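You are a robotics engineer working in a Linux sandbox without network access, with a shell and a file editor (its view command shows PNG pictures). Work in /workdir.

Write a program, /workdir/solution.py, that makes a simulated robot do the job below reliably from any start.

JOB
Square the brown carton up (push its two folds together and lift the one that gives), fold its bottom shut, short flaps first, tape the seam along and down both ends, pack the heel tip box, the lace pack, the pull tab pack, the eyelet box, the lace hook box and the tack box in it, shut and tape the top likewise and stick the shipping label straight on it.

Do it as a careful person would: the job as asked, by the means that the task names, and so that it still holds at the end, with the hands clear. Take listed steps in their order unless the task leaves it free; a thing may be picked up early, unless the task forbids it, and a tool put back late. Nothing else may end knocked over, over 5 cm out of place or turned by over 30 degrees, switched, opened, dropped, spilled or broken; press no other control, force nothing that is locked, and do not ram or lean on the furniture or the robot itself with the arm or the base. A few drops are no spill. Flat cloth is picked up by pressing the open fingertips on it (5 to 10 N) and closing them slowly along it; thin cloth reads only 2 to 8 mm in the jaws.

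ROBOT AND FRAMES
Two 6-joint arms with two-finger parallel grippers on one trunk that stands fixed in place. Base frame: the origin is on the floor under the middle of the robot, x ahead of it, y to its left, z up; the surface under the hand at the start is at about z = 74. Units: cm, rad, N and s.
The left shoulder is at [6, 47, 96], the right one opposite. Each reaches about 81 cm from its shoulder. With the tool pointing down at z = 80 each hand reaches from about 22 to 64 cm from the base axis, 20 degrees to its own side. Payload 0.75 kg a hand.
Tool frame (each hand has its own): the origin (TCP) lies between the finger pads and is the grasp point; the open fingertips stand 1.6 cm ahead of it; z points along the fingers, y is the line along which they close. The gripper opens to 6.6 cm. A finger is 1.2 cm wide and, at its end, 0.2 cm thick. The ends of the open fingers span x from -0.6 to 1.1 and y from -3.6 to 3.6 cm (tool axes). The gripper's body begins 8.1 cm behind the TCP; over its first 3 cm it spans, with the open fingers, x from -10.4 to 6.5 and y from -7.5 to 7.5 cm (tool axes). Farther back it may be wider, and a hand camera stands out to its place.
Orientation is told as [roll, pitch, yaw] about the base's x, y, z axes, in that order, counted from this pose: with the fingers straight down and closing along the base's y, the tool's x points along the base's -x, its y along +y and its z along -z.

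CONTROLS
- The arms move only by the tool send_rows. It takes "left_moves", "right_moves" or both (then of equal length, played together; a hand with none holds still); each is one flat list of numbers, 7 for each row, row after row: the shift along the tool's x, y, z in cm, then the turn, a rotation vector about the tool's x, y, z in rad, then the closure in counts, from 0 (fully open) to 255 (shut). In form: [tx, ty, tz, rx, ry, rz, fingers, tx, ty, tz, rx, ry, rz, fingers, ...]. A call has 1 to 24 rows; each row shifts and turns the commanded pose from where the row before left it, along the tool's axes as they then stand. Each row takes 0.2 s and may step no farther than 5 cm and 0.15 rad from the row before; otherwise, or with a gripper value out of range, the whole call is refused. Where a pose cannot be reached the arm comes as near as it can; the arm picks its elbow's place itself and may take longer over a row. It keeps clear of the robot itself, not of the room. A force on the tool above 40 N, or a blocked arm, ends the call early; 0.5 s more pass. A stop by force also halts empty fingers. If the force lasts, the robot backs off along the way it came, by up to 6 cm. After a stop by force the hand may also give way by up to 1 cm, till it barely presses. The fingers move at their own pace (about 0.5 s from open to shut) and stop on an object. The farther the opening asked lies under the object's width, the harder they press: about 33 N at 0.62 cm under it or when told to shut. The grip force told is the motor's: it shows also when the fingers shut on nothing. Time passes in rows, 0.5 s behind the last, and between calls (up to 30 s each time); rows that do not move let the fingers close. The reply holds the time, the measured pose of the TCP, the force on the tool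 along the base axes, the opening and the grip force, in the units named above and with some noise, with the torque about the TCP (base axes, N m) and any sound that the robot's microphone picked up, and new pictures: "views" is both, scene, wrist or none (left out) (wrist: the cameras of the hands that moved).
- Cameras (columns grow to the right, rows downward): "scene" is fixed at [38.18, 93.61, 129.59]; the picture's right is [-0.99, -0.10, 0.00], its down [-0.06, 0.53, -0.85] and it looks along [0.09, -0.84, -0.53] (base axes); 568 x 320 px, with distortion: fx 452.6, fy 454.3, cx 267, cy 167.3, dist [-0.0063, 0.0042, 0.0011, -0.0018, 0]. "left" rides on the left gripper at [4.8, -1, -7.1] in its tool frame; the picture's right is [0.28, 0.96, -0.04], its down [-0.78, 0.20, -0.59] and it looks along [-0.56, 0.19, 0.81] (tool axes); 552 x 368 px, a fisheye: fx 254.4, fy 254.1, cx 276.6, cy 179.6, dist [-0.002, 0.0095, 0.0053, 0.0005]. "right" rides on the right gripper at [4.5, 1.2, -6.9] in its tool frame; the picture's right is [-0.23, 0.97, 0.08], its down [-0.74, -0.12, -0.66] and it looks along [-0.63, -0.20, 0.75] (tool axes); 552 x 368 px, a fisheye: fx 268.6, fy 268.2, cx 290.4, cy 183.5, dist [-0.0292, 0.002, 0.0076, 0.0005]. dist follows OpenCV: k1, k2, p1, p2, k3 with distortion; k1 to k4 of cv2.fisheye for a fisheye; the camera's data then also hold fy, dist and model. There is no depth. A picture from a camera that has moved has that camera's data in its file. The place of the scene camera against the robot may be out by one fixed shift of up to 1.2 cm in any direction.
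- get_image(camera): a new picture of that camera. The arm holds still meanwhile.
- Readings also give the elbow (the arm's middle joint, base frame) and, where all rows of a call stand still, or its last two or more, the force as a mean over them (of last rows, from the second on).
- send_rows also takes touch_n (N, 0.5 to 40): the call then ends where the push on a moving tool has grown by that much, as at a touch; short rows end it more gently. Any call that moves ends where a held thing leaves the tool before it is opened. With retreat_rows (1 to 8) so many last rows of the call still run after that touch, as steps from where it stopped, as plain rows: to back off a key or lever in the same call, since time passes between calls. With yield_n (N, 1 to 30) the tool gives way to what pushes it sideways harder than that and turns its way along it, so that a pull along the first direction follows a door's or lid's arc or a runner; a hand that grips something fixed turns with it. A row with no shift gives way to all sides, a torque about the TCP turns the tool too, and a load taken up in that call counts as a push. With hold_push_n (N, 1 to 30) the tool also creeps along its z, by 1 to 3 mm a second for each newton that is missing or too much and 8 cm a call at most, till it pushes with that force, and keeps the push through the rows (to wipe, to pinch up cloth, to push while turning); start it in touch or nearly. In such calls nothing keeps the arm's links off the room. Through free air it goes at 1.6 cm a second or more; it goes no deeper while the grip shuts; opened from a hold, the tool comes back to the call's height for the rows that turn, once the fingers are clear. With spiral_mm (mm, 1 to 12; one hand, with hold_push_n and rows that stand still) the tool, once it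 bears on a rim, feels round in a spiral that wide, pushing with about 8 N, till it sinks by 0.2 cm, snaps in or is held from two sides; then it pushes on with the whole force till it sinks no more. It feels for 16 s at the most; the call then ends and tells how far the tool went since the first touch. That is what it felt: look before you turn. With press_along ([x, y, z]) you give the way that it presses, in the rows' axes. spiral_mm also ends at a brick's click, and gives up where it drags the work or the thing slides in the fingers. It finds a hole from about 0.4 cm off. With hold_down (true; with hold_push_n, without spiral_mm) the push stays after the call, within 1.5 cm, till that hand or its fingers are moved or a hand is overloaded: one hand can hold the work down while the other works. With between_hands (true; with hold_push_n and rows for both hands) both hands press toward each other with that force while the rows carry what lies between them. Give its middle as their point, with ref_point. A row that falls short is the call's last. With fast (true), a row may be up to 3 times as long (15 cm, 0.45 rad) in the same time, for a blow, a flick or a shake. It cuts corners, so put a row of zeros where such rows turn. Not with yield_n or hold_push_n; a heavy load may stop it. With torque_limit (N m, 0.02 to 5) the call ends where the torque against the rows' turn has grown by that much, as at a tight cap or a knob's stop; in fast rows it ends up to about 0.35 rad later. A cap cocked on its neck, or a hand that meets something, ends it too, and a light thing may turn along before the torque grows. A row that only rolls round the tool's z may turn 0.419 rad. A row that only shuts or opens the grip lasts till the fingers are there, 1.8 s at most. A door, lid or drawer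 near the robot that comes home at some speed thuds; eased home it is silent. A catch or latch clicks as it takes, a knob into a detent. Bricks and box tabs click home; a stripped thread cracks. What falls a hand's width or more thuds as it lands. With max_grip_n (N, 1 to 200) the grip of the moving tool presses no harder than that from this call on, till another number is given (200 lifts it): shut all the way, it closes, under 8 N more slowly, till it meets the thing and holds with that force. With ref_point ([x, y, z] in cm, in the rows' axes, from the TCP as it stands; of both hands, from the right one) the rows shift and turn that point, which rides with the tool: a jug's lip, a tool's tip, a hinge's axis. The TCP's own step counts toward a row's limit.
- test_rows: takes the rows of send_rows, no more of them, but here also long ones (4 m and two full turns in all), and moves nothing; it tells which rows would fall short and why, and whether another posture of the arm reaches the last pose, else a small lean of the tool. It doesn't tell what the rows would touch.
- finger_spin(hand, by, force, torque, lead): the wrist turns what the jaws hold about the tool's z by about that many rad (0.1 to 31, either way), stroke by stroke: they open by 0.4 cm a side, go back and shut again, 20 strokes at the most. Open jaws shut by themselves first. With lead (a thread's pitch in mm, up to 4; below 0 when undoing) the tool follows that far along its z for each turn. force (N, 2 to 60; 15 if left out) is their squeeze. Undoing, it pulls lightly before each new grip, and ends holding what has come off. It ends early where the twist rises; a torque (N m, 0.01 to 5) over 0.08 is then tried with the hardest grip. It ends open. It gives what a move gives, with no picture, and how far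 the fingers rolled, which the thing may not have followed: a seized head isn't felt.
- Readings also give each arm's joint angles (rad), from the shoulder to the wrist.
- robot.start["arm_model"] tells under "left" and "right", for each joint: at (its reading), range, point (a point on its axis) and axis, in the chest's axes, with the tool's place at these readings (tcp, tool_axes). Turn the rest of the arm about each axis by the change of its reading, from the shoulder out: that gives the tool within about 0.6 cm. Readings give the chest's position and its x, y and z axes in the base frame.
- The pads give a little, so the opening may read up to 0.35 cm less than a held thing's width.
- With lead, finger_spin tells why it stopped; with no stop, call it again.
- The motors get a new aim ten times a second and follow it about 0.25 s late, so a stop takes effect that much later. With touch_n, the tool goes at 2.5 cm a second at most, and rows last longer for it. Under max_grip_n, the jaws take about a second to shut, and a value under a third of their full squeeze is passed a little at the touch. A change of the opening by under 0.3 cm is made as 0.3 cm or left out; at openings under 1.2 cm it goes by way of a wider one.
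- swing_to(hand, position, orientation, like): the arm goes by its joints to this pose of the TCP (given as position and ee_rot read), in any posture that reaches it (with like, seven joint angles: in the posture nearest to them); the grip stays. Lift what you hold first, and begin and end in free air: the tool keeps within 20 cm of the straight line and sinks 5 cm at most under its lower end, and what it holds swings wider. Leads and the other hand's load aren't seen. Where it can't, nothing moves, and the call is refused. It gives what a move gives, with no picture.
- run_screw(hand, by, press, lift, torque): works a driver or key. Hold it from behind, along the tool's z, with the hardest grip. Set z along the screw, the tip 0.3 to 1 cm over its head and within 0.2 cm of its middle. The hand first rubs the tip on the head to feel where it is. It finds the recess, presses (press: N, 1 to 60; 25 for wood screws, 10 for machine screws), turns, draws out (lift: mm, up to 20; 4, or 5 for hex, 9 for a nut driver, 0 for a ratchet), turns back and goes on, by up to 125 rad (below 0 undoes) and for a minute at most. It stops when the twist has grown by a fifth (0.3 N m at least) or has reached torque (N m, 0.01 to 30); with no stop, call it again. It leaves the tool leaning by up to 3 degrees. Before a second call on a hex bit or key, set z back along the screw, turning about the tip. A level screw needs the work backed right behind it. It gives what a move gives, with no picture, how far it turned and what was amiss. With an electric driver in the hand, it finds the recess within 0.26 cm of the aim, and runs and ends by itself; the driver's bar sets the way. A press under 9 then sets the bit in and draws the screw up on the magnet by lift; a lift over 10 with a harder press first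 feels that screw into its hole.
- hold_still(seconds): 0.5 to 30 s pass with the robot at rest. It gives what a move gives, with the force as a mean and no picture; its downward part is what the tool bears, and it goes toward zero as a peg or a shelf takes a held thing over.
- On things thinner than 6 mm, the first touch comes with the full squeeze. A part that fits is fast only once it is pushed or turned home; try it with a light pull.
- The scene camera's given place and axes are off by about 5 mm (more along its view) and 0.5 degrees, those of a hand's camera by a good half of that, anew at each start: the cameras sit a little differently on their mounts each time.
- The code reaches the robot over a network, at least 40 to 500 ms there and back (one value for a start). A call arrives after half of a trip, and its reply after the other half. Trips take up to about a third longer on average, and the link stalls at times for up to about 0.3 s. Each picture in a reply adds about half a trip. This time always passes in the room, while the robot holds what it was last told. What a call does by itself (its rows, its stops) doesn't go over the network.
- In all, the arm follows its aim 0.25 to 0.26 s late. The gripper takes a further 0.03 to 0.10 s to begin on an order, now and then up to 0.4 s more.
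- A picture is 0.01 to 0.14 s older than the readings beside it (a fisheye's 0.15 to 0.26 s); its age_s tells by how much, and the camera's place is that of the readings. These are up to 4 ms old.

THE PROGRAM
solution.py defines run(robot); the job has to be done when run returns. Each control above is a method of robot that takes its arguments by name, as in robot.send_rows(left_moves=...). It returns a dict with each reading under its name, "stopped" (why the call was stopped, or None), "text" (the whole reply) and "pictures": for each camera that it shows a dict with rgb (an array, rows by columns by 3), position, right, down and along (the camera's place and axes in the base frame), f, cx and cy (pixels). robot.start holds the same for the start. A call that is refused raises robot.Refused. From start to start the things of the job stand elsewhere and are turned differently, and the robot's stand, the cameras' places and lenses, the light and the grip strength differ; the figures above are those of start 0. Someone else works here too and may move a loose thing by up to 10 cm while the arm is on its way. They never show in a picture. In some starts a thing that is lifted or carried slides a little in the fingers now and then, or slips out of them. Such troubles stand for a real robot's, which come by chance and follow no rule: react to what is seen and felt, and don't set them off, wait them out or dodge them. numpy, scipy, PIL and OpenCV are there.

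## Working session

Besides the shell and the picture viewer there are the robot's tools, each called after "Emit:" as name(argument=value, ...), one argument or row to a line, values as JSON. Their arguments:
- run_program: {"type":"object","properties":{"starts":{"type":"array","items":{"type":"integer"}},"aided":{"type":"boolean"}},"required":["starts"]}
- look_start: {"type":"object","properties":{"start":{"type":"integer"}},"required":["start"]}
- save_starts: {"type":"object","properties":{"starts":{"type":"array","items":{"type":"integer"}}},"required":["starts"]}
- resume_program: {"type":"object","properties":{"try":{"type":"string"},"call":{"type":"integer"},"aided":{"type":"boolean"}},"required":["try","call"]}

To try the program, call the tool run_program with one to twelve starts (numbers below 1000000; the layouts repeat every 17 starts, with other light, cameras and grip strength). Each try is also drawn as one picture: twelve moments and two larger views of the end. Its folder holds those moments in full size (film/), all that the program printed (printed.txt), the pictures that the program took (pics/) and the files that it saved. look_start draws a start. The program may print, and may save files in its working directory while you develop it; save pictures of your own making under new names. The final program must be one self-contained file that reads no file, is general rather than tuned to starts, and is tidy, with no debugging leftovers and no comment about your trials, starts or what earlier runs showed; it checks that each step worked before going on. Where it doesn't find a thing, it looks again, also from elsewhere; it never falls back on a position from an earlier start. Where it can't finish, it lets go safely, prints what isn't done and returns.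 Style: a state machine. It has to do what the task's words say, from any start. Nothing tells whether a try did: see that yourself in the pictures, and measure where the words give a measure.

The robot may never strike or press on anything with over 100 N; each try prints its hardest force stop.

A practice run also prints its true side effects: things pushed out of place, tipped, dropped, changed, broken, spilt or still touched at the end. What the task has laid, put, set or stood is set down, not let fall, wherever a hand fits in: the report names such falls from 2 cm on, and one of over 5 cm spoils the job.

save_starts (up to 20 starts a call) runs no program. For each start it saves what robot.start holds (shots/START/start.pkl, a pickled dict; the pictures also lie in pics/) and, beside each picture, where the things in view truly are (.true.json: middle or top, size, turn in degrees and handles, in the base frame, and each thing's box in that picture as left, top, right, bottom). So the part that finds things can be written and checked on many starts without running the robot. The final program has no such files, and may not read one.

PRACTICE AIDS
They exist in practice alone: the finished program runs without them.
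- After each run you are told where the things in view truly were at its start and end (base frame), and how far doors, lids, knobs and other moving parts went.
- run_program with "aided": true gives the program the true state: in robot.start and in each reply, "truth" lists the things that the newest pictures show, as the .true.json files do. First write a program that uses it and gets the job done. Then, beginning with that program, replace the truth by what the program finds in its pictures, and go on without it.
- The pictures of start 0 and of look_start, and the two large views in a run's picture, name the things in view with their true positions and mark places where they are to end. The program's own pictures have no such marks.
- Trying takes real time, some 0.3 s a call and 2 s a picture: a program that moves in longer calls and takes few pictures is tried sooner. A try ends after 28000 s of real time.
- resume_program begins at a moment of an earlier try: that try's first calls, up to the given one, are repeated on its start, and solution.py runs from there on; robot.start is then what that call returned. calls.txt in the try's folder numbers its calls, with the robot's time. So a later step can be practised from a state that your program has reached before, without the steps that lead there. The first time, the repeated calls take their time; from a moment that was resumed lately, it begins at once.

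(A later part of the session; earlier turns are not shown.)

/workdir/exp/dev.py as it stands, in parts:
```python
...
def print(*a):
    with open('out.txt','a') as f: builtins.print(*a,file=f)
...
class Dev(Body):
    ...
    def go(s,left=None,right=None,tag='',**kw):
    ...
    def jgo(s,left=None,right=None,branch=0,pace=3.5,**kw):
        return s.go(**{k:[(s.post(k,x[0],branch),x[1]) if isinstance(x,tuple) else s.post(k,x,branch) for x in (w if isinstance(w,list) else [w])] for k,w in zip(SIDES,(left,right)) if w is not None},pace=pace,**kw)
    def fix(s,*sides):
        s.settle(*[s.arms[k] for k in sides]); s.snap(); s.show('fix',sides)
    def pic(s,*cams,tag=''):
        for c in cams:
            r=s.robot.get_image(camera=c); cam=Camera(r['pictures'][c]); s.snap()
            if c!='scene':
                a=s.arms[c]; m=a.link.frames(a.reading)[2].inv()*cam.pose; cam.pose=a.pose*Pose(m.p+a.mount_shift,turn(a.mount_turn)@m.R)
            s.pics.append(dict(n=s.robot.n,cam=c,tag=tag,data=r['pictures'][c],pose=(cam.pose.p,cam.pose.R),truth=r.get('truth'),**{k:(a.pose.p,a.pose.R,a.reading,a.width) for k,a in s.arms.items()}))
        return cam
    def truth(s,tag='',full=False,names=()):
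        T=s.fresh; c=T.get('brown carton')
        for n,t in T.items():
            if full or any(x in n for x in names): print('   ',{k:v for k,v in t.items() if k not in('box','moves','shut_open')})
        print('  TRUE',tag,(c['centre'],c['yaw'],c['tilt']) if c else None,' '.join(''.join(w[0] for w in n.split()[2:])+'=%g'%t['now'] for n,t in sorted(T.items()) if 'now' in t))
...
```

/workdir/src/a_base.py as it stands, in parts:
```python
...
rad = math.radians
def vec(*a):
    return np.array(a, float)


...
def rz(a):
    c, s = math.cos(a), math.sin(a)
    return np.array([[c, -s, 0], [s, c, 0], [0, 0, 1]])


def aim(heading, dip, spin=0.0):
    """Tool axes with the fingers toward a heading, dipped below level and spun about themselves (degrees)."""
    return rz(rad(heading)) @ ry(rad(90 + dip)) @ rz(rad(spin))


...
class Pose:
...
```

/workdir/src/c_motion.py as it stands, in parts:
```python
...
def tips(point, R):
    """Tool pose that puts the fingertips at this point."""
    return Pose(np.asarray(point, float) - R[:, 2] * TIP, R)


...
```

```bash
cd /workdir && ls && cat src/a_base.py && cat src/b_model.py
```

```text
exp
last.sh
mk.sh
pics
runs
shots
solution.py
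src
start0
tmp
import math
import numpy as np
import cv2
from scipy.spatial.transform import Rotation

UP = np.array([0.0, 0.0, 1.0])
FINGERS_DOWN = np.diag([-1.0, 1.0, -1.0])
SIDES = ("left", "right")
rad = math.radians


def vec(*a):
    return np.array(a, float)


def unit(v):
    v = np.asarray(v, float)
    return v / (np.linalg.norm(v, axis=-1, keepdims=True) + 1e-12)


def norm(v):
    return float(np.linalg.norm(v))


def wrap(a, period=2 * math.pi):
    return (a + period / 2) % period - period / 2


def turn(v):
    return cv2.Rodrigues(np.asarray(v, float).reshape(3))[0]


def turn_of(R):
    return Rotation.from_matrix(R).as_rotvec()


def rx(a):
    c, s = math.cos(a), math.sin(a)
    return np.array([[1, 0, 0], [0, c, -s], [0, s, c]])


def ry(a):
    c, s = math.cos(a), math.sin(a)
    return np.array([[c, 0, s], [0, 1, 0], [-s, 0, c]])


def rz(a):
    c, s = math.cos(a), math.sin(a)
    return np.array([[c, -s, 0], [s, c, 0], [0, 0, 1]])


def aim(heading, dip, spin=0.0):
    """Tool axes with the fingers toward a heading, dipped below level and spun about themselves (degrees)."""
    return rz(rad(heading)) @ ry(rad(90 + dip)) @ rz(rad(spin))


def axes(z, x=None, y=None):
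    """Tool axes from the way the fingers point and a hint for x or y."""
    z = unit(z)
    if x is None:
        x = np.cross(y, z)
    x = unit(x - z * np.dot(x, z))
    return np.column_stack([x, np.cross(z, x), z])


class Pose:
    def __init__(self, p=(0, 0, 0), R=None):
        self.p = np.array(p, float)
        self.R = np.eye(3) if R is None else np.array(R, float)

    def __mul__(self, other):
        return Pose(self.p + self.R @ other.p, self.R @ other.R)

    def __call__(self, *points):
        points = points[0] if len(points) == 1 else points
        return np.asarray(points, float) @ self.R.T + self.p

    def inv(self):
        return Pose(-self.R.T @ self.p, self.R.T)

    def moved(self, shift):
        return Pose(self.p + shift, self.R)

    def ahead(self, d):
        return self.moved(self.R[:, 2] * d)

    def toward(self, other, s):
        return Pose(self.p + s * (other.p - self.p), self.R @ turn(s * turn_of(self.R.T @ other.R)))

    def __repr__(self):
        return "%s z%s x%s" % (np.round(self.p, 2), np.round(self.R[:, 2], 3), np.round(self.R[:, 0], 3))


class Camera:
    """A picture with its lens and its place."""

    def __init__(self, data):
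        self.rgb = np.ascontiguousarray(np.asarray(data["rgb"], np.uint8))
        self.h, self.w = self.rgb.shape[:2]
        u, _, vt = np.linalg.svd(np.column_stack([data["right"], data["down"], data["along"]]))
        self.pose = Pose(data["position"], u @ vt)
        self.f = vec(data["f"], data.get("fy", data["f"]))
        self.c = vec(data["cx"], data["cy"])
        self.k = np.r_[np.asarray(data.get("dist", ()), float), np.zeros(5)]
        self.fisheye = data.get("model") == "fisheye"

    def pixels_of(self, q):
        k = self.k
        if self.fisheye:
            r = np.hypot(q[..., 0], q[..., 1]) + 1e-9
            t = np.arctan2(r, q[..., 2])
            s = np.minimum(t, 1.4) ** 2
            d = t * (1 + s * (k[0] + s * (k[1] + s * (k[2] + s * k[3]))))
            return q[..., :2] * (d / r)[..., None] * self.f + self.c
        z = np.maximum(q[..., 2], 1e-3)
        x, y = q[..., 0] / z, q[..., 1] / z
        s = np.minimum(x * x + y * y, 2.0)
        g = 1 + s * (k[0] + s * (k[1] + s * k[4]))
        u = x * g + 2 * k[2] * x * y + k[3] * (s + 2 * x * x)
        v = y * g + k[2] * (s + 2 * y * y) + 2 * k[3] * x * y
        return np.stack([u, v], -1) * self.f + self.c

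    def project(self, points):
        return self.pixels_of((np.asarray(points, float) - self.pose.p) @ self.pose.R)

    def rays(self, pixels):
        m = (np.asarray(pixels, float) - self.c) / self.f
        k = self.k
        if self.fisheye:
            d = np.linalg.norm(m, axis=-1) + 1e-9
            t = d.copy()
            for _ in range(8):
                s = np.minimum(t, 1.4) ** 2
                t = d / (1 + s * (k[0] + s * (k[1] + s * (k[2] + s * k[3]))))
            q = np.concatenate([m * (np.sin(t) / d)[..., None], np.cos(t)[..., None]], -1)
        else:
            q = np.concatenate([m, np.ones_like(m[..., :1])], -1)
            for _ in range(5):
                q[..., :2] += m - (self.pixels_of(q) - self.c) / self.f
        return unit(q) @ self.pose.R.T

    def on_level(self, pixels, z):
        d = self.rays(pixels)
        return self.pose.p + d * ((z - self.pose.p[2]) / np.minimum(d[..., 2:], -1e-3))


class Linkage:
    """Joint angles of one arm for a tool pose."""
    UPPER, FORE, HAND, CRANK = 30.58, 30.0, 19.97, 0.196

    def __init__(self, side, shoulder):
        self.sign = 1.0 if side == "right" else -1.0
        self.shoulder = np.array(shoulder, float)
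        self.low = vec(-3.054, -1.815, 0.035, -3.054, -1.833, -3.054)
        self.high = vec(3.054, 1.222, 3.107, 3.054, 2.199, 3.054)

    def wrist(self, pose):
        return pose.p - self.HAND * pose.R[:, 2]

    def stretch(self, pose):
        return norm(self.wrist(pose) - self.shoulder)

    def postures(self, pose):
        w = self.wrist(pose) - self.shoulder
        d = min(norm(w), self.UPPER + self.FORE - 1e-6)
        az = math.atan2(w[1], w[0])
        line = math.atan2(math.hypot(w[0], w[1]), w[2])
        upper = line - math.acos(min(1, (self.UPPER ** 2 + d * d - self.FORE ** 2) / (2 * self.UPPER * d)))
        fore = line + math.acos(min(1, (self.FORE ** 2 + d * d - self.UPPER ** 2) / (2 * self.FORE * d)))
        m = (rz(az) @ ry(fore)).T @ pose.R
        bend = math.acos(max(-1, min(1, m[2, 2])))
        roll, spin = math.atan2(m[1, 2], m[0, 2]), math.atan2(m[2, 1], -m[2, 0])
        s, lift = self.sign, upper - self.CRANK
        return [vec(s * az, lift, fore - lift, s * roll, bend, s * spin),
                vec(s * az, lift, fore - lift, s * wrap(roll + math.pi), -bend, s * wrap(spin + math.pi))]

    def frames(self, q):
        s = self.sign
        a = rz(s * q[0])
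        elbow = self.shoulder + a @ ry(q[1] + self.CRANK) @ UP * self.UPPER
        f = a @ ry(q[1] + q[2])
        wrist = elbow + f @ UP * self.FORE
        R = f @ rz(s * q[3]) @ ry(q[4]) @ rz(s * q[5])
        return elbow, wrist, Pose(wrist + R[:, 2] * self.HAND, R)

    def nearest(self, pose, q):
        """The posture for this pose that follows on from q."""
        options = [q + wrap(c - q) for c in self.postures(pose)]
        return min(options, key=lambda c: np.abs(c - q).sum())

    def slack(self, q):
        """How far the nearest joint is from its stop; the stretched elbow counts as one."""
        return float(min((q - self.low).min(), (self.high - q).min(), q[2] - self.CRANK - 0.15))

    def weight(self, q):
        """Torque of the arm's own weight about each joint, N m."""
        s = self.sign
        elbow, wrist, tool = self.frames(q)
        a = rz(s * q[0])
        f = a @ ry(q[1] + q[2])
        axis = np.array([s * UP, a[:, 1], a[:, 1], s * f[:, 2], (f @ rz(s * q[3]))[:, 1], s * tool.R[:, 2]])
        pivot = np.array([self.shoulder, self.shoulder, elbow, wrist, wrist, wrist])
        torque = np.zeros(6)
        for last, mass, p in ((1, 0.8, self.shoulder + (elbow - self.shoulder) * 0.68), (2, 0.5, elbow + (wrist - elbow) * 0.35),
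                              (3, 0.41, elbow + (wrist - elbow) * 0.84), (4, 0.115, tool(0, 0, -15.3)), (5, 0.59, tool(-2.4, 0, -9.5))):
            arm = p - pivot[:last + 1]
            torque[:last + 1] += 0.0981 * mass * (axis[:last + 1, 1] * arm[:, 0] - axis[:last + 1, 0] * arm[:, 1])
        return torque


def pose_read(reply, side):
    roll, pitch, yaw = reply[side + "_ee_rot"]
    return Pose(reply[side + "_position"], rz(yaw) @ ry(pitch) @ rx(roll) @ FINGERS_DOWN)


def joints_read(reply, side):
    return np.delete(np.array(reply[side + "_joint angles"], float), 2)


class Boxes:
    """A thing made of boxes, each given as (pose, half sizes)."""
    CORNERS = np.array([[x, y, z] for x in (-1, 1) for y in (-1, 1) for z in (-1, 1)], float)

    def __init__(self, parts):
        self.parts = list(parts)
        self.p = np.array([a.p for a, _ in self.parts])
        self.R = np.array([a.R for a, _ in self.parts])
        self.half = np.array([h for _, h in self.parts], float)

    def place(self, index, local):
        return self.p[index] + np.einsum("nij,nj->ni", self.R[index], local)

    def corners(self):
        return self.p[:, None] + np.einsum("bij,bcj->bci", self.R, self.CORNERS * self.half[:, None])

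    def depths(self, origin, rays):
        """How far each ray goes before it meets each box."""
        o = np.einsum("bij,bi->bj", self.R, origin - self.p)[:, None]
        d = rays @ self.R
        d[np.abs(d) < 1e-9] = 1e-9
        mid, wide = -o / d, self.half[:, None] / np.abs(d)
        near, far = (mid - wide).max(2), (mid + wide).min(2)
        return np.where((near < far) & (far > 0), near, np.inf)

    def distance(self, points):
        """How far each point is from the nearest box (negative inside)."""
        d = np.abs((points[None] - self.p[:, None]) @ self.R) - self.half[:, None]
        return (np.linalg.norm(np.maximum(d, 0), axis=2) + np.minimum(d.max(2), 0)).min(0)

    def contour(self, cam, spacing):
        """Points of the visible contour edges: box, place in it, pixel, outward normal, depth of what lies behind."""
        eye = np.einsum("bij,bi->bj", self.R, cam.pose.p - self.p)
        rows = []
        for b, (e, h) in enumerate(zip(eye, self.half)):
            for k, i, j in ((0, 1, 2), (1, 2, 0), (2, 0, 1)):
                n = int(2 * h[k] / spacing)
                for si, sj in ((-1, -1), (-1, 1), (1, -1), (1, 1)):
                    if n and (si * e[i] > h[i]) != (sj * e[j] > h[j]):
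                        row = np.zeros((n, 10))
                        row[:, i], row[:, j] = si * h[i], sj * h[j]
                        row[:, k] = ((np.arange(n) + 0.5) * 2 / n - 1) * h[k]
                        row[:, 3 + k], row[:, 6 + i], row[:, 6 + j], row[:, 9] = 0.02, si * 0.02, sj * 0.02, b
                        rows.append(row)
        rows = np.vstack(rows)
        index, local = rows[:, 9].astype(int), rows[:, :3]
        points = self.place(index, local)
        uv = cam.project(points)
        normal = unit(cam.project(self.place(index, local + rows[:, 3:6])) - uv)[:, ::-1] * (1, -1)
        normal *= np.sign(((cam.project(self.place(index, local + rows[:, 6:9])) - uv) * normal).sum(1))[:, None]
        away = np.linalg.norm(points - cam.pose.p, axis=1)
        seen = self.depths(cam.pose.p, unit(points - cam.pose.p)).min(0) > away - 0.05
        seen &= (uv > 3).all(1) & (uv < (cam.w - 4, cam.h - 4)).all(1) & ((points - cam.pose.p) @ cam.pose.R[:, 2] > 0.3 * away)
        index, local, uv, normal = index[seen], local[seen], uv[seen], normal[seen]
        behind = self.depths(cam.pose.p, cam.rays(uv + 0.3 * normal)).min(0)
        behind = np.minimum(behind, self.depths(cam.pose.p, cam.rays(uv + 4 * normal)).min(0))
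        return index, local, uv, normal, behind - away[seen]


CARD, LONG, SHORT, FLAP = 0.38, 24.0, 17.0, 8.6
RIM = (5.06, 4.68, 5.06, 4.68)
FRONT, RIGHT, BACK, LEFT = range(4)
BOTTOM, TOP = -1, 1
INSET = (0.38, 0.36)


def wall_frames(pose, corner=math.pi / 2):
    """Frames in the middle of the front, right, back and left wall: x along it, y outward, z to the top."""
    a, b = vec(-LONG / 2, SHORT / 2, 0), vec(LONG / 2, SHORT / 2, 0)
    side = SHORT * vec(math.cos(corner), -math.sin(corner), 0)
    ring = [a, b, b + side, a + side, a]
    frames = []
    for p, q in zip(ring, ring[1:]):
        R = axes(UP, x=q - p)
        frames.append(pose * Pose((p + q) / 2 + R[:, 1] * CARD / 2, R))
    return frames


def flap_frame(wall, k, end, fold):
    """Frame on a flap's crease: x along it, y out of its outer face, z to its free edge."""
    return wall * Pose((0, 0, end * RIM[k]), (np.eye(3) if end == TOP else ry(math.pi)) @ rx(fold))


def carton_boxes(pose, corner=math.pi / 2, bottom=(0, 0, 0, 0), top=(0, 0, 0, 0)):
    """The four walls, the four bottom flaps and the four top flaps."""
    walls = wall_frames(pose, corner)
    wide = (LONG / 2, SHORT / 2) * 2
    parts = [(walls[k], (wide[k], CARD / 2, RIM[k])) for k in range(4)]
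    for end, folds in ((BOTTOM, bottom), (TOP, top)):
        parts += [(flap_frame(walls[k], k, end, folds[k]).ahead(FLAP / 2), (wide[k] - INSET[k % 2], CARD / 2, FLAP / 2))
                  for k in range(4)]
    return Boxes(parts)


def lying(x, y, yaw, table):
    """Pose of the carton when it lies on its front wall; yaw tells the way to its right wall."""
    return Pose((x, y, table + CARD + SHORT / 2), rz(yaw) @ rx(-math.pi / 2))


def sample(image, pixels):
    pixels = np.asarray(pixels, np.float32)
    return cv2.remap(image, pixels[..., 0], pixels[..., 1], cv2.INTER_LINEAR, borderMode=cv2.BORDER_REPLICATE)
```

```bash
cd /workdir && cat src/c_motion.py && cat exp/dev.py && cat mk.sh last.sh && cat exp/e7.py
```

```text
TIP = 1.6
OPEN, SHUT = 0, 255


def tips(point, R):
    """Tool pose that puts the fingertips at this point."""
    return Pose(np.asarray(point, float) - R[:, 2] * TIP, R)


def gap(width):
    """Closure that gives this opening."""
    return float(np.clip(255 * (1 - width / 6.6), 0, 255))


class Setback(Exception):
    """A step did not go as it should."""


class Arm:
    """One arm: where it truly is, where it is meant to be, and what it has been told."""
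    FRICTION = vec(3.0, 16.0, 7.0, 3.5, 4.5, 4.0) / 1000
    SAG = vec(0, 3.3, 1.5, 13, 10, 10) / 1000

    def __init__(self, side, start):
        self.side = side
        self.link = Linkage(side, np.add(start["chest position"], start["arm_model"][side]["point"][1]))
        self.offsets = np.zeros(6)
        self.mount_shift, self.mount_turn = np.zeros(3), np.zeros(3)
        self.grip = OPEN
        self.read(start)
        self.rebase()

    def read(self, reply):
        self.reading = joints_read(reply, self.side)
        self.force = np.array(reply[self.side + "_contact_force"], float)
        self.torque = np.array(reply[self.side + "_ft_torque"], float)
        self.width = reply[self.side + "_width"]

    @property
    def q(self):
        return self.reading + self.offsets

    @property
    def pose(self):
        return self.link.frames(self.q)[2]

    @property
    def goal(self):
        return self.link.frames(self.goal_q)[2]

    def rebase(self):
        self.goal_q = self.q
        self.drift, self.trim = np.zeros(6), np.zeros(6)
        self.told = self.order(self.q, self.drift)

    def order(self, q, drift):
        """The pose to ask for so that the soft joints come to rest at q."""
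        return self.link.frames(q - self.offsets - self.SAG * self.link.weight(q) + self.FRICTION * drift + self.trim)[2]

    def leg(self, q0, target, n):
        """Joint angles of n steps to a pose (in a straight line) or to a posture."""
        if isinstance(target, Pose):
            start, steps = self.link.frames(q0)[2], [q0]
            for i in range(n):
                steps.append(self.link.nearest(start.toward(target, (i + 1) / n), steps[-1]))
            return steps[1:]
        return [q0 + (target - q0) * (i + 1) / n for i in range(n)]

    def leg_rows(self, q0, target, pace):
        steps = [q0] + self.leg(q0, target, 8)
        poses = [self.link.frames(q)[2] for q in steps]
        length = sum(norm(b.p - a.p) for a, b in zip(poses, poses[1:]))
        angle = sum(norm(turn_of(a.R.T @ b.R)) for a, b in zip(poses, poses[1:]))
        joints = np.abs(np.diff(steps, axis=0)).sum(0).max()
        return max(1, math.ceil(max(length / pace, angle / min(0.125, 0.05 + 0.04 * pace), joints / 0.25) - 1e-3))


class Body:
    """Both arms and the calls that move them."""

    def __init__(self, robot):
        self.robot = robot
        self.arms = {side: Arm(side, robot.start) for side in SIDES}
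        self.left, self.right = self.arms["left"], self.arms["right"]
        self.reply = robot.start

    def take(self, reply):
        self.reply = reply
        for arm in self.arms.values():
            arm.read(reply)

    def move(self, left=None, right=None, pace=2.0, **options):
        """Play lists of stages: a pose, a posture or None (stay), alone or paired with a closure."""
        ways = {self.arms[s]: w if isinstance(w, list) else [w] for s, w in zip(SIDES, (left, right)) if w is not None}
        tracks = {arm: [(arm.goal_q, arm.drift, arm.grip, arm.told)] for arm in ways}
        for i in range(max(map(len, ways.values()))):
            stages = {}
            for arm, way in ways.items():
                q, _, grip, _ = tracks[arm][-1]
                stage = way[i] if i < len(way) else None
                target, grip = stage if isinstance(stage, tuple) else (stage, grip)
                stages[arm] = q, q if target is None else target, grip
            n = max(arm.leg_rows(q, target, pace) for arm, (q, target, _) in stages.items())
            for arm, (q0, target, grip) in stages.items():
                for q in arm.leg(q0, target, n):
                    before, drift = tracks[arm][-1][:2]
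                    drift = np.clip(drift + (q - before) / 0.003, -1, 1)
                    tracks[arm].append((q, drift, grip, arm.order(q, drift)))
        return self.play(tracks, options)

    def play(self, tracks, options):
        rows = []
        for i in range(1, len(next(iter(tracks.values())))):
            steps = [track[i - 1][3].inv() * track[i][3] for track in tracks.values()]
            n = 1 + int(max(max(norm(s.p) / 4.9, norm(turn_of(s.R)) / 0.148) for s in steps))
            rows += [{arm: track[i][:3] + (track[i - 1][3].toward(track[i][3], (j + 1) / n),) for arm, track in tracks.items()}
                     for j in range(n)]
        size = math.ceil(len(rows) / math.ceil(len(rows) / 24))
        for first in range(0, len(rows), size):
            moves = {arm.side + "_moves": [] for arm in tracks}
            for row in rows[first:first + size]:
                for arm, state in row.items():
                    step = arm.told.inv() * state[3]
                    arm.goal_q, arm.drift, arm.grip, arm.told = state
                    moves[arm.side + "_moves"] += [float(v) for v in (*step.p, *turn_of(step.R), arm.grip)]
            self.take(self.robot.send_rows(**moves, **options))
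            if self.reply["stopped"] or "out of reach" in self.reply["text"]:
                for arm in tracks:
                    self.anchor(arm)
                return False
        return True

    def anchor(self, arm):
        """Rows are relative: tell the arm its own pose once, so that the commanded pose is known."""
        arm.rebase()
        angles = Rotation.from_matrix(arm.told.R @ FINGERS_DOWN).as_euler("xyz")
        try:
            self.take(self.robot.swing_to(hand=arm.side, position=arm.told.p.tolist(), orientation=angles.tolist(),
                                          like=self.reply[arm.side + "_joint angles"]))
        except self.robot.Refused as e:
            print("   anchor refused", e)

    def settle(self, *arms, within=0.15):
        """Correct what is left between the goal and the true pose."""
        for _ in range(3):
            off = [arm for arm in arms if norm(arm.goal.p - arm.pose.p) > within]
            if not off:
                return
            for arm in off:
                error = arm.goal_q - arm.q
                told = arm.link.nearest(arm.told, arm.reading) + arm.offsets + arm.SAG * arm.link.weight(arm.goal_q)
                back = (error * arm.drift < 0) & (np.abs(error) > 0.002)
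                arm.drift = np.where(back, np.sign(error), arm.drift)
                arm.trim = np.where(back, arm.trim, told + error * (np.abs(error) > 0.001) - arm.goal_q - arm.FRICTION * arm.drift)
            self.move(**{arm.side: [None] for arm in off})


np.set_printoptions(suppress=True, precision=2, linewidth=200)
import time, pickle, builtins, base64
def print(*a):
    with open('out.txt','a') as f: builtins.print(*a,file=f)
CAL={0:dict(left=([1.68,0.71,-0.68,-4.68,-1.78,-2.26],[-0.1,0.3,0.39],[-0.4,0.04,-0.03]),right=([0.77,0.48,-0.67,-2.18,-1.28,0.2],[0.06,-0.01,0.16],[0.01,-0.22,0.]),shift=(0.74,0.02,0.1))}
class Spy:
    def __init__(s,robot): s._r=robot; s.n=0; s.log=[]; s.Refused=robot.Refused; s.start=dict(robot.start); s.hook=None
    def __getattr__(s,name):
        def call(**k):
            s.n+=1
            r=getattr(s._r,name)(**k)
            if s.hook: s.hook(name,r)
            return r
        return call
class Dev(Body):
    def __init__(s, robot, cal=0):
        spy=Spy(robot)
        spy.start.setdefault('arm_model',{k:{'point':[0,[6,y,0]]} for k,y in zip(SIDES,(47,-47))})
        s.T={}; s.fresh={}; s.states={}; s.pics=[]; s.v={}
        res=globals().get('RESUME')
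        if res:
            st=pickle.loads(base64.b64decode(res)); spy.start={**st['reply'],**spy.start}
        Body.__init__(s,spy); spy.hook=s.hook; s.hook('start',spy.start)
        for k,a in s.arms.items():
            o,ms,mt=CAL[cal][k]; a.offsets=np.radians(o); a.mount_shift=vec(*ms); a.mount_turn=np.radians(mt); a.rebase()
        s.shift=vec(*CAL[cal]['shift'])
        if res:
            spy.n=st['n']; s.T=st['T']; s.v=st['v']
            for k,a in s.arms.items():
                a.goal_q,a.drift,a.trim,a.grip,t=st[k]; a.told=Pose(*t)
        else:
            for k,a in s.arms.items():
                s.anchor(a)
    def snap(s):
        s.states[s.robot.n]=pickle.dumps(dict(n=s.robot.n,T=s.T,v=s.v,reply={k:v for k,v in s.reply.items() if k not in('pictures','truth','text')},**{k:(a.goal_q,a.drift,a.trim,a.grip,(a.told.p,a.told.R)) for k,a in s.arms.items()}))
    def hook(s,name,r):
        if r.get('truth') and r.get('pictures'):
            for t in r['truth']: s.T[t['name']]=t; s.fresh[t['name']]=t
        if name!='get_image':
            for l in r.get('text','').split('\n'):
                if not l.startswith(('t:','left_','right_','chest','truth','pictures','taken')) and 'joints allow' not in l and 'stops so far' not in l: print('   TXT',s.robot.n,l[:220])
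    def show(s,tag,sides=SIDES):
        for k in sides:
            a=s.arms[k]; m=a.pose; g=a.goal
            print(f"#{s.robot.n} {tag} {k[0]} tip{m(0,0,TIP).round(1)} e{m.p-g.p} er{np.degrees(turn_of(m.R@g.R.T)).round(1)} F{a.force.round()} w{a.width}"+(f" SLACK{a.goal_q}" if a.link.slack(a.goal_q)<0.03 else ''))
    def go(s,left=None,right=None,tag='',**kw):
        s.fresh={}
        for k,w in zip(SIDES,(left,right)):
            for x in (w if isinstance(w,list) else [w]):
                if isinstance(x,tuple): x=x[0]
                if isinstance(x,Pose) and s.arms[k].link.stretch(x)>60.2: print('   WARN reach',k,tag,round(s.arms[k].link.stretch(x),1))
        ok=s.move(left,right,**kw); s.snap()
        if tag or not ok: s.show(tag+('' if ok else ' STOP'),[k for k,w in zip(SIDES,(left,right)) if w is not None])
        return ok
    def post(s,k,pose,branch=None):
        L=s.arms[k].link; c=L.postures(pose)
        if L.stretch(pose)>60.2: print('   WARN reach',k,L.stretch(pose))
        if branch is not None: return c[branch]
        return min(c,key=lambda q:np.abs(q-s.arms[k].goal_q).sum()+100*(L.slack(q)<0))
    def jgo(s,left=None,right=None,branch=0,pace=3.5,**kw):
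        return s.go(**{k:[(s.post(k,x[0],branch),x[1]) if isinstance(x,tuple) else s.post(k,x,branch) for x in (w if isinstance(w,list) else [w])] for k,w in zip(SIDES,(left,right)) if w is not None},pace=pace,**kw)
    def fix(s,*sides):
        s.settle(*[s.arms[k] for k in sides]); s.snap(); s.show('fix',sides)
    def pic(s,*cams,tag=''):
        for c in cams:
            r=s.robot.get_image(camera=c); cam=Camera(r['pictures'][c]); s.snap()
            if c!='scene':
                a=s.arms[c]; m=a.link.frames(a.reading)[2].inv()*cam.pose; cam.pose=a.pose*Pose(m.p+a.mount_shift,turn(a.mount_turn)@m.R)
            s.pics.append(dict(n=s.robot.n,cam=c,tag=tag,data=r['pictures'][c],pose=(cam.pose.p,cam.pose.R),truth=r.get('truth'),**{k:(a.pose.p,a.pose.R,a.reading,a.width) for k,a in s.arms.items()}))
        return cam
    def truth(s,tag='',full=False,names=()):
        T=s.fresh; c=T.get('brown carton')
        for n,t in T.items():
            if full or any(x in n for x in names): print('   ',{k:v for k,v in t.items() if k not in('box','moves','shut_open')})
        print('  TRUE',tag,(c['centre'],c['yaw'],c['tilt']) if c else None,' '.join(''.join(w[0] for w in n.split()[2:])+'=%g'%t['now'] for n,t in sorted(T.items()) if 'now' in t))
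    def save(s):
        pickle.dump(s.pics,open('pics.pkl','wb')); pickle.dump(s.states,open('states.pkl','wb'))
def run(robot):
    d=Dev(robot)
    try: main(d)
    except Exception:
        import traceback; print(traceback.format_exc())
    d.save()
#!/bin/bash
# mk.sh exp/x.py [run_dir call]
cd /workdir; cat src/[a-h]_*.py exp/dev.py $1 > solution.py
if [ -n "$2" ]; then python3 -c "
import pickle,base64
print('RESUME=',base64.b64encode(pickle.load(open('runs/$2/states.pkl','rb'))[$3]))" >> solution.py; fi
python3 -c "import ast;ast.parse(open('solution.py').read())"
#!/bin/bash
# usage: last.sh  -> prints newest run dir
ls -d /workdir/runs/* | sort -V | tail -${1:-1}
def main(d):
    c=d.T['brown carton']; yaw=c['yaw']; tz=c['foot_top_z'][0]
    C=Pose(vec(c['centre'][0],c['centre'][1],tz)+d.shift,rz(rad(yaw)))   # x to the right fold
    d.v['C']=(C.p,C.R)
    RL=aim(yaw,41,0); R1=aim(yaw+180,65,0)
    d.jgo(left=tips(C(-14,0,8),RL),right=tips(C(31,0,10),R1))
    d.go(left=tips(C(-13,0,0.3),RL),right=tips(C(31,0,0.5),R1),tag='down',pace=1)
    d.go(right=tips(C(26.8,0,0.5),R1),tag='push',pace=0.5); d.show('',['left'])
    d.pic('right'); d.truth()
    for a in (10,20,35,50,65,80,92):
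        R=aim(yaw+180,np.interp(a,[0,35,90],[65,40,30]),0); r=np.interp(a,[0,40],[14.9,15.8])
        d.go(right=tips(C(np.interp(a,[0,40],[12,11])+r*math.cos(rad(a)),0,0.4+r*math.sin(rad(a))),R),tag='lift%d'%a,pace=1)
        d.pic('scene'); d.truth()
    d.pic('left','right'); d.truth()
    d.go(right=d.right.goal.ahead(-12),pace=1,tag='back')
    d.pic('scene'); d.truth()
    d.robot.hold_still(seconds=5)
    d.pic('scene'); d.truth()
```

View /workdir/start0/pics/000_scene.png

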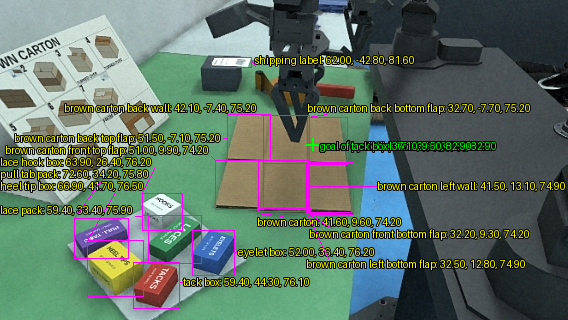

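```bash
cd /workdir && cat > exp/e8.py <<'EOF'
def main(d):
    import os; print(os.getcwd())
    c=d.T['brown carton']; yaw=c['yaw']; tz=c['foot_top_z'][0]
    d.truth(full=True)
    C=Pose(vec(c['centre'][0],c['centre'][1],tz)+d.shift,rz(rad(yaw)))   # x to the right fold
    d.v['C']=(C.p,C.R)
    RL=aim(yaw,47,90); R1=aim(yaw+180,55,-90)
    d.jgo(left=(tips(C(-14,0,8),RL),255),right=(tips(C(31,0,10),R1),255))
    d.go(left=tips(C(-13,0,0.0),RL),right=tips(C(31,0,0.9),R1),tag='down',pace=1)
    d.fix('right')
    d.go(left=tips(C(-12,0,0.0),RL),right=tips(C(29,0,0.9),R1),tag='touch',pace=0.5)
    d.pic('left','right'); d.truth()
    for x in (1,2,3):
        d.go(left=tips(C(-12+x*.7,0,0.0),RL),right=tips(C(29-x*.7,0,0.9),R1),tag='push',pace=0.5)
        d.pic('right'); d.truth()
    for a in (10,20,35,50):
        R=R1; r=np.interp(a,[0,40],[14.9,16.5])
        d.go(left=tips(C(np.interp(a,[0,40],[-9.9,-12]),0,0.0),RL),right=tips(C(12+r*math.cos(rad(a)),0,0.4+r*math.sin(rad(a))),R),tag='lift%d'%a,pace=1)
        d.pic('scene'); d.truth()
    d.pic('left','right'); d.truth()
EOF
./mk.sh exp/e8.py
```

```text
(no output)
```

Emit:
run_program(
  starts=[0],
  aided=true,
)

```text
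start 0: the program ran to its end; ended at 26 s after 28 calls; force stops 1, the hardest at 47 N; side effects: none; picture: runs/012_start0/film.png
truly, at the start (base frame, cm): brown carton middle [41.6, 9.6, 74.2], turned -88.0 degrees; heel tip box middle [66.9, 41.7, 76.5], turned 143.0 degrees; brown carton inside top [37.1, 9.5, 82.9], turned -88.0 degrees; lace pack middle [59.4, 33.4, 75.9], turned 64.0 degrees; pull tab pack middle [72.6, 34.2, 75.8], turned 44.0 degrees; eyelet box middle [52.0, 36.4, 76.2], turned 74.0 degrees; lace hook box middle [63.9, 26.4, 76.2], turned 145.0 degrees; tack box middle [59.4, 44.3, 76.1], turned 78.0 degrees; shipping label middle [62.0, -42.8, 81.6], turned -89.0 degrees; brown carton back bottom flap middle [32.7, -7.7, 75.2], turned to 0.0 degrees (shut 90.0, open 0.0); brown carton front bottom flap middle [32.2, 9.3, 74.2], turned to 0.0 degrees (shut 90.0, open 0.0); brown carton left bottom flap middle [32.5, 12.8, 74.9], turned to 0.0 degrees (shut 90.0, open 0.0); brown carton back wall middle [42.1, -7.4, 75.2], turned to 178.0 degrees (shut 90.0, open 0.0); brown carton left wall middle [41.5, 13.1, 74.9], turned to 2.0 degrees (shut 90.0, open 0.0); brown carton back top flap middle [51.5, -7.1, 75.2], turned to 0.0 degrees (shut 90.0, open 0.0); brown carton front top flap middle [51.0, 9.9, 74.2], turned to 0.0 degrees (shut 90.0, open 0.0)
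truly, at the end (base frame, cm): brown carton middle [41.8, 7.5, 74.2], turned -89.0 degrees; heel tip box middle [66.9, 41.7, 76.5], turned 143.0 degrees; brown carton inside top [37.4, 7.4, 82.9], turned -89.0 degrees; lace pack middle [59.4, 33.4, 75.9], turned 64.0 degrees; pull tab pack middle [72.6, 34.2, 75.8], turned 44.0 degrees; eyelet box middle [52.0, 36.4, 76.2], turned 74.0 degrees; lace hook box middle [63.9, 26.4, 76.2], turned 145.0 degrees; tack box middle [59.4, 44.3, 76.1], turned 78.0 degrees; shipping label middle [62.0, -42.8, 81.6], turned -89.0 degrees; brown carton left wall middle [41.7, 11.0, 74.9], turned to 2.0 degrees (shut 90.0, open 0.0); brown carton back wall middle [42.2, -9.5, 75.2], turned to 178.0 degrees (shut 90.0, open 0.0); brown carton left bottom flap middle [32.8, 10.8, 74.9], turned to 0.0 degrees (shut 90.0, open 0.0); brown carton left top flap middle [50.7, 11.2, 74.9], turned to 0.0 degrees (shut 90.0, open 0.0); brown carton back top flap middle [51.6, -9.3, 75.2], turned to 0.0 degrees (shut 90.0, open 0.0); brown carton back bottom flap middle [32.8, -9.7, 75.2], turned to 0.0 degrees (shut 90.0, open 0.0); brown carton front bottom flap middle [32.4, 7.3, 74.2], turned to -0.0 degrees (shut 90.0, open 0.0)
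truly, parts that move: brown carton back bottom flap turns from 90 (shut) to 0 (open) degrees: 0 at the start, 0 to 0 on the way, 0 at the end; brown carton front bottom flap turns from 90 (shut) to 0 (open) degrees: 0 at the start, 0 to 0 on the way, -0 at the end; brown carton left bottom flap turns from 90 (shut) to 0 (open) degrees: 0 at the start, 0 to 0 on the way, 0 at the end; brown carton back wall turns from 90 (shut) to 0 (open) degrees: 178 at the start, 178 to 178 on the way, 178 at the end; brown carton left wall turns from 90 (shut) to 0 (open) degrees: 2 at the start, 2 to 2 on the way, 2 at the end; brown carton back top flap turns from 90 (shut) to 0 (open) degrees: 0 at the start, 0 to 0 on the way, 0 at the end; brown carton front top flap turns from 90 (shut) to 0 (open) degrees: 0 at the start, 0 to 0 on the way, 0 at the end; brown carton left top flap turns from 90 (shut) to 0 (open) degrees: 0 at the start, 0 to 0 on the way, 0 at the end
```

```bash
cd /workdir && cat $(./last.sh)/out.txt | cut -c1-330; ls $(./last.sh)/pics | grep png
```

```text
/workdir/runs/012_start0
    {'name': 'brown carton', 'centre': [41.6, 9.6, 74.2], 'size': [24.0, 10.1, 0.4], 'yaw': -88.0, 'tilt': 0, 'foot_top_z': [74.0, 74.4]}
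    {'name': 'heel tip box', 'centre': [66.9, 41.7, 76.5], 'size': [7.4, 5.3, 3.7], 'yaw': 143.0, 'tilt': 0, 'foot_top_z': [74.6, 78.3]}
    {'name': 'brown carton inside', 'top': [37.1, 9.5, 82.9], 'size': [22.8, 15.8], 'yaw': -88.0}
    {'name': 'lace pack', 'centre': [59.4, 33.4, 75.9], 'size': [8.9, 4.2, 2.6], 'yaw': 64.0, 'tilt': 0, 'foot_top_z': [74.6, 77.3]}
    {'name': 'pull tab pack', 'centre': [72.6, 34.2, 75.8], 'size': [7.9, 4.2, 2.3], 'yaw': 44.0, 'tilt': 0, 'foot_top_z': [74.6, 76.9]}
    {'name': 'eyelet box', 'centre': [52.0, 36.4, 76.2], 'size': [6.4, 4.8, 3.2], 'yaw': 74.0, 'tilt': 0, 'foot_top_z': [74.6, 77.8]}
    {'name': 'lace hook box', 'centre': [63.9, 26.4, 76.2], 'size': [5.8, 4.8, 3.2], 'yaw': 145.0, 'tilt': 0, 'foot_top_z': [74.6, 77.8]}
    {'name': 'tack box', 'centre': [59.4, 44.3, 76.1], 'size': [5.8, 4.2, 3.0], 'yaw': 78.0, 'tilt': 0, 'foot_top_z': [74.6, 77.6]}
    {'name': 'shipping label', 'centre': [62.0, -42.8, 81.6], 'size': [7.6, 11.4, 0.0], 'yaw': -89.0, 'tilt': 0, 'foot_top_z': [81.5, 81.6]}
    {'name': 'brown carton back bottom flap', 'centre': [32.7, -7.7, 75.2], 'handles': [[29.4, -11.7, 75.2]], 'axis': [0.03, -1.0, 0.0], 'pivot': [37.0, -7.5, 75.2], 'now': 0.0}
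    {'name': 'brown carton front bottom flap', 'centre': [32.2, 9.3, 74.2], 'handles': [[28.6, 13.1, 74.2]], 'axis': [-0.03, 1.0, 0.0], 'pivot': [36.5, 9.4, 74.2], 'now': 0.0}
    {'name': 'brown carton left bottom flap', 'centre': [32.5, 12.8, 74.9], 'handles': [[29.1, 10.0, 75.0]], 'axis': [0.03, -1.0, 0.03], 'pivot': [36.8, 13.0, 74.9], 'now': 0.0}
    {'name': 'brown carton back wall', 'centre': [42.1, -7.4, 75.2], 'axis': [-1.0, -0.03, 0.0], 'pivot': [42.5, -19.4, 75.0], 'now': 178.0}
    {'name': 'brown carton left wall', 'centre': [41.5, 13.1, 74.9], 'axis': [-1.0, -0.03, 0.0], 'pivot': [41.7, 4.6, 75.0], 'now': 2.0}
    {'name': 'brown carton back top flap', 'centre': [51.5, -7.1, 75.2], 'handles': [[55.0, -7.0, 75.2]], 'axis': [-0.03, 1.0, 0.0], 'pivot': [47.2, -7.2, 75.2], 'now': 0.0}
    {'name': 'brown carton front top flap', 'centre': [51.0, 9.9, 74.2], 'handles': [[54.4, 10.0, 74.2]], 'axis': [0.03, -1.0, 0.0], 'pivot': [46.7, 9.7, 74.2], 'now': 0.0}
  TRUE  ([41.6, 9.6, 74.2], -88.0, 0) bbf=0 btf=0 bw=178 fbf=0 ftf=0 lbf=0 lw=2
#5 down l tip[41.8 22.6 74.3] e[-0.04 -0.06  0.18] er[-0.1 -0.2 -0.2] F[-10.   4.   9.] w0.0
#5 down r tip[ 44.3 -21.1  77. ] e[0.83 0.19 2.  ] er[ 1.2 -0.8 -1.6] F[-10.  -5.  28.] w0.0
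   TXT 6 stopped in row 1 (right hand): the force on the tool passed its limit at 47 N (the readings are from after the stop); the commanded pose is now the measured one
#7 fix r tip[ 44.4 -21.1  77. ] e[-0.04  0.01  0.01] er[0.1 0.1 0.1] F[ 5.  2. -1.] w0.0
#8 touch l tip[41.6 21.7 74.2] e[-0.31  0.08  0.11] er[-0.   0.2  0. ] F[-8.  3.  2.] w0.0
#8 touch r tip[ 44.8 -19.3  77.1] e[1.37 0.07 2.11] er[ 1.2 -1.9 -1.7] F[-10. -10.  29.] w0.0
  TRUE  ([41.6, 9.6, 74.2], -88.0, 0) btf=0 bw=178 fbf=0 lbf=0 ltf=0 lw=2 rtf=-0 rw=2
#11 push l tip[41.5 21.  74.3] e[-0.42  0.1   0.16] er[ 0.1  0.  -0.1] F[-8.  4.  4.] w0.0
#11 push r tip[ 44.9 -18.8  77.1] e[ 1.45 -0.13  2.1 ] er[ 1.1 -2.4 -1.2] F[-10. -10.  26.] w0.0
  TRUE  ([41.6, 8.9, 74.3], -88.0, 0) bw=178 lbf=0 ltf=0 lw=2 rtf=-0 rw=2
#13 push l tip[41.8 20.2 74.6] e[-0.15  0.01  0.46] er[-0.1  0.1  0.1] F[-9.  4.  5.] w0.0
#13 push r tip[ 44.8 -18.1  77.1] e[ 1.4  -0.12  2.07] er[ 1.  -2.7 -0.8] F[ -7. -11.  26.] w0.0
  TRUE  ([41.8, 8.1, 74.4], -89.0, 1) btf=0 bw=178 lbf=0 lw=2 rtf=-0 rw=2
#15 push l tip[41.9 19.7 74.7] e[-0.13  0.15  0.57] er[-0.  -0.2 -0.1] F[-9.  5.  8.] w0.0
#15 push r tip[ 44.7 -17.3  77.2] e[ 1.38 -0.11  2.13] er[ 1.1 -2.8 -0.9] F[ -7. -12.  27.] w0.0
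  TRUE  ([41.8, 7.5, 74.4], -89.0, 1) btf=0 bw=178 lbf=0 lw=2 rtf=-0 rw=2
#17 lift10 l tip[41.7 20.  74.6] e[-0.24 -0.03  0.5 ] er[-0.3 -0.4 -0.6] F[ 6. -2. -3.] w0.0
#17 lift10 r tip[ 43.2 -17.3  77. ] e[-0.04  0.11 -0.18] er[ 0.1 -0.   0.1] F[ 8.  5. -8.] w0.0
  TRUE  ([41.8, 7.5, 74.2], -89.0, 0) btf=0 bw=178 lbf=0 lw=2 rtf=-0 rw=2
#19 lift20 l tip[41.7 20.5 74.6] e[-0.21 -0.04  0.45] er[-0.3 -0.1 -0.6] F[  9.  -4. -10.] w0.0
#19 lift20 r tip[ 43.1 -17.   79.7] e[-0.13  0.07 -0.14] er[ 0.1  0.  -0. ] F[-2. -1. -8.] w0.0
  TRUE  ([41.8, 7.5, 74.2], -89.0, 0) btf=0 bw=178 lbf=0 lw=2 rtf=-0 rw=2
#21 lift35 l tip[41.7 21.4 74.4] e[-0.2   0.03  0.3 ] er[-0.2  0.1 -0.3] F[ 12.  -4. -11.] w0.0
#21 lift35 r tip[ 43.2 -15.6  83.7] e[-0.01  0.09 -0.17] er[ 0.1  0.  -0.2] F[-1. -1. -9.] w0.0
  TRUE  ([41.8, 7.5, 74.2], -89.0, 0) btf=0 bw=178 lbf=0 ltf=0 lw=2 rtf=-0 rw=2
   TXT 23 right hand out of reach, approached as far as the arm can: row 3 (row 3: joint 6 at its end (1 is at the shoulder); short by 0.8 cm and 0.0 rad)
#25 lift50 STOP l tip[41.8 21.6 74.5] e[-0.02  0.01 -0.01] er[ 0.1 -0.2 -0.3] F[-1. -0. -2.] w0.0
#25 lift50 STOP r tip[ 43.  -14.5  85.1] e[0.   0.04 0.03] er[ 0.1 -0.1  0.1] F[ 1.  2. -2.] w0.0 SLACK[0.49 0.45 1.76 0.8  0.81 3.06]
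  TRUE  ([41.8, 7.5, 74.2], -89.0, 0) btf=0 bw=178 lbf=0 ltf=0 lw=2 rtf=-0 rw=2
  TRUE  ([41.8, 7.5, 74.2], -89.0, 0) bbf=0 btf=0 bw=178 fbf=-0 lbf=0 ltf=0 lw=2 rtf=-0 rw=2
000_left.png
000_right.png
000_scene.png
011_left.png
012_right.png
014_right.png
017_right.png
019_right.png
021_scene.png
023_scene.png
025_scene.png
029_scene.png
030_left.png
031_right.png
```

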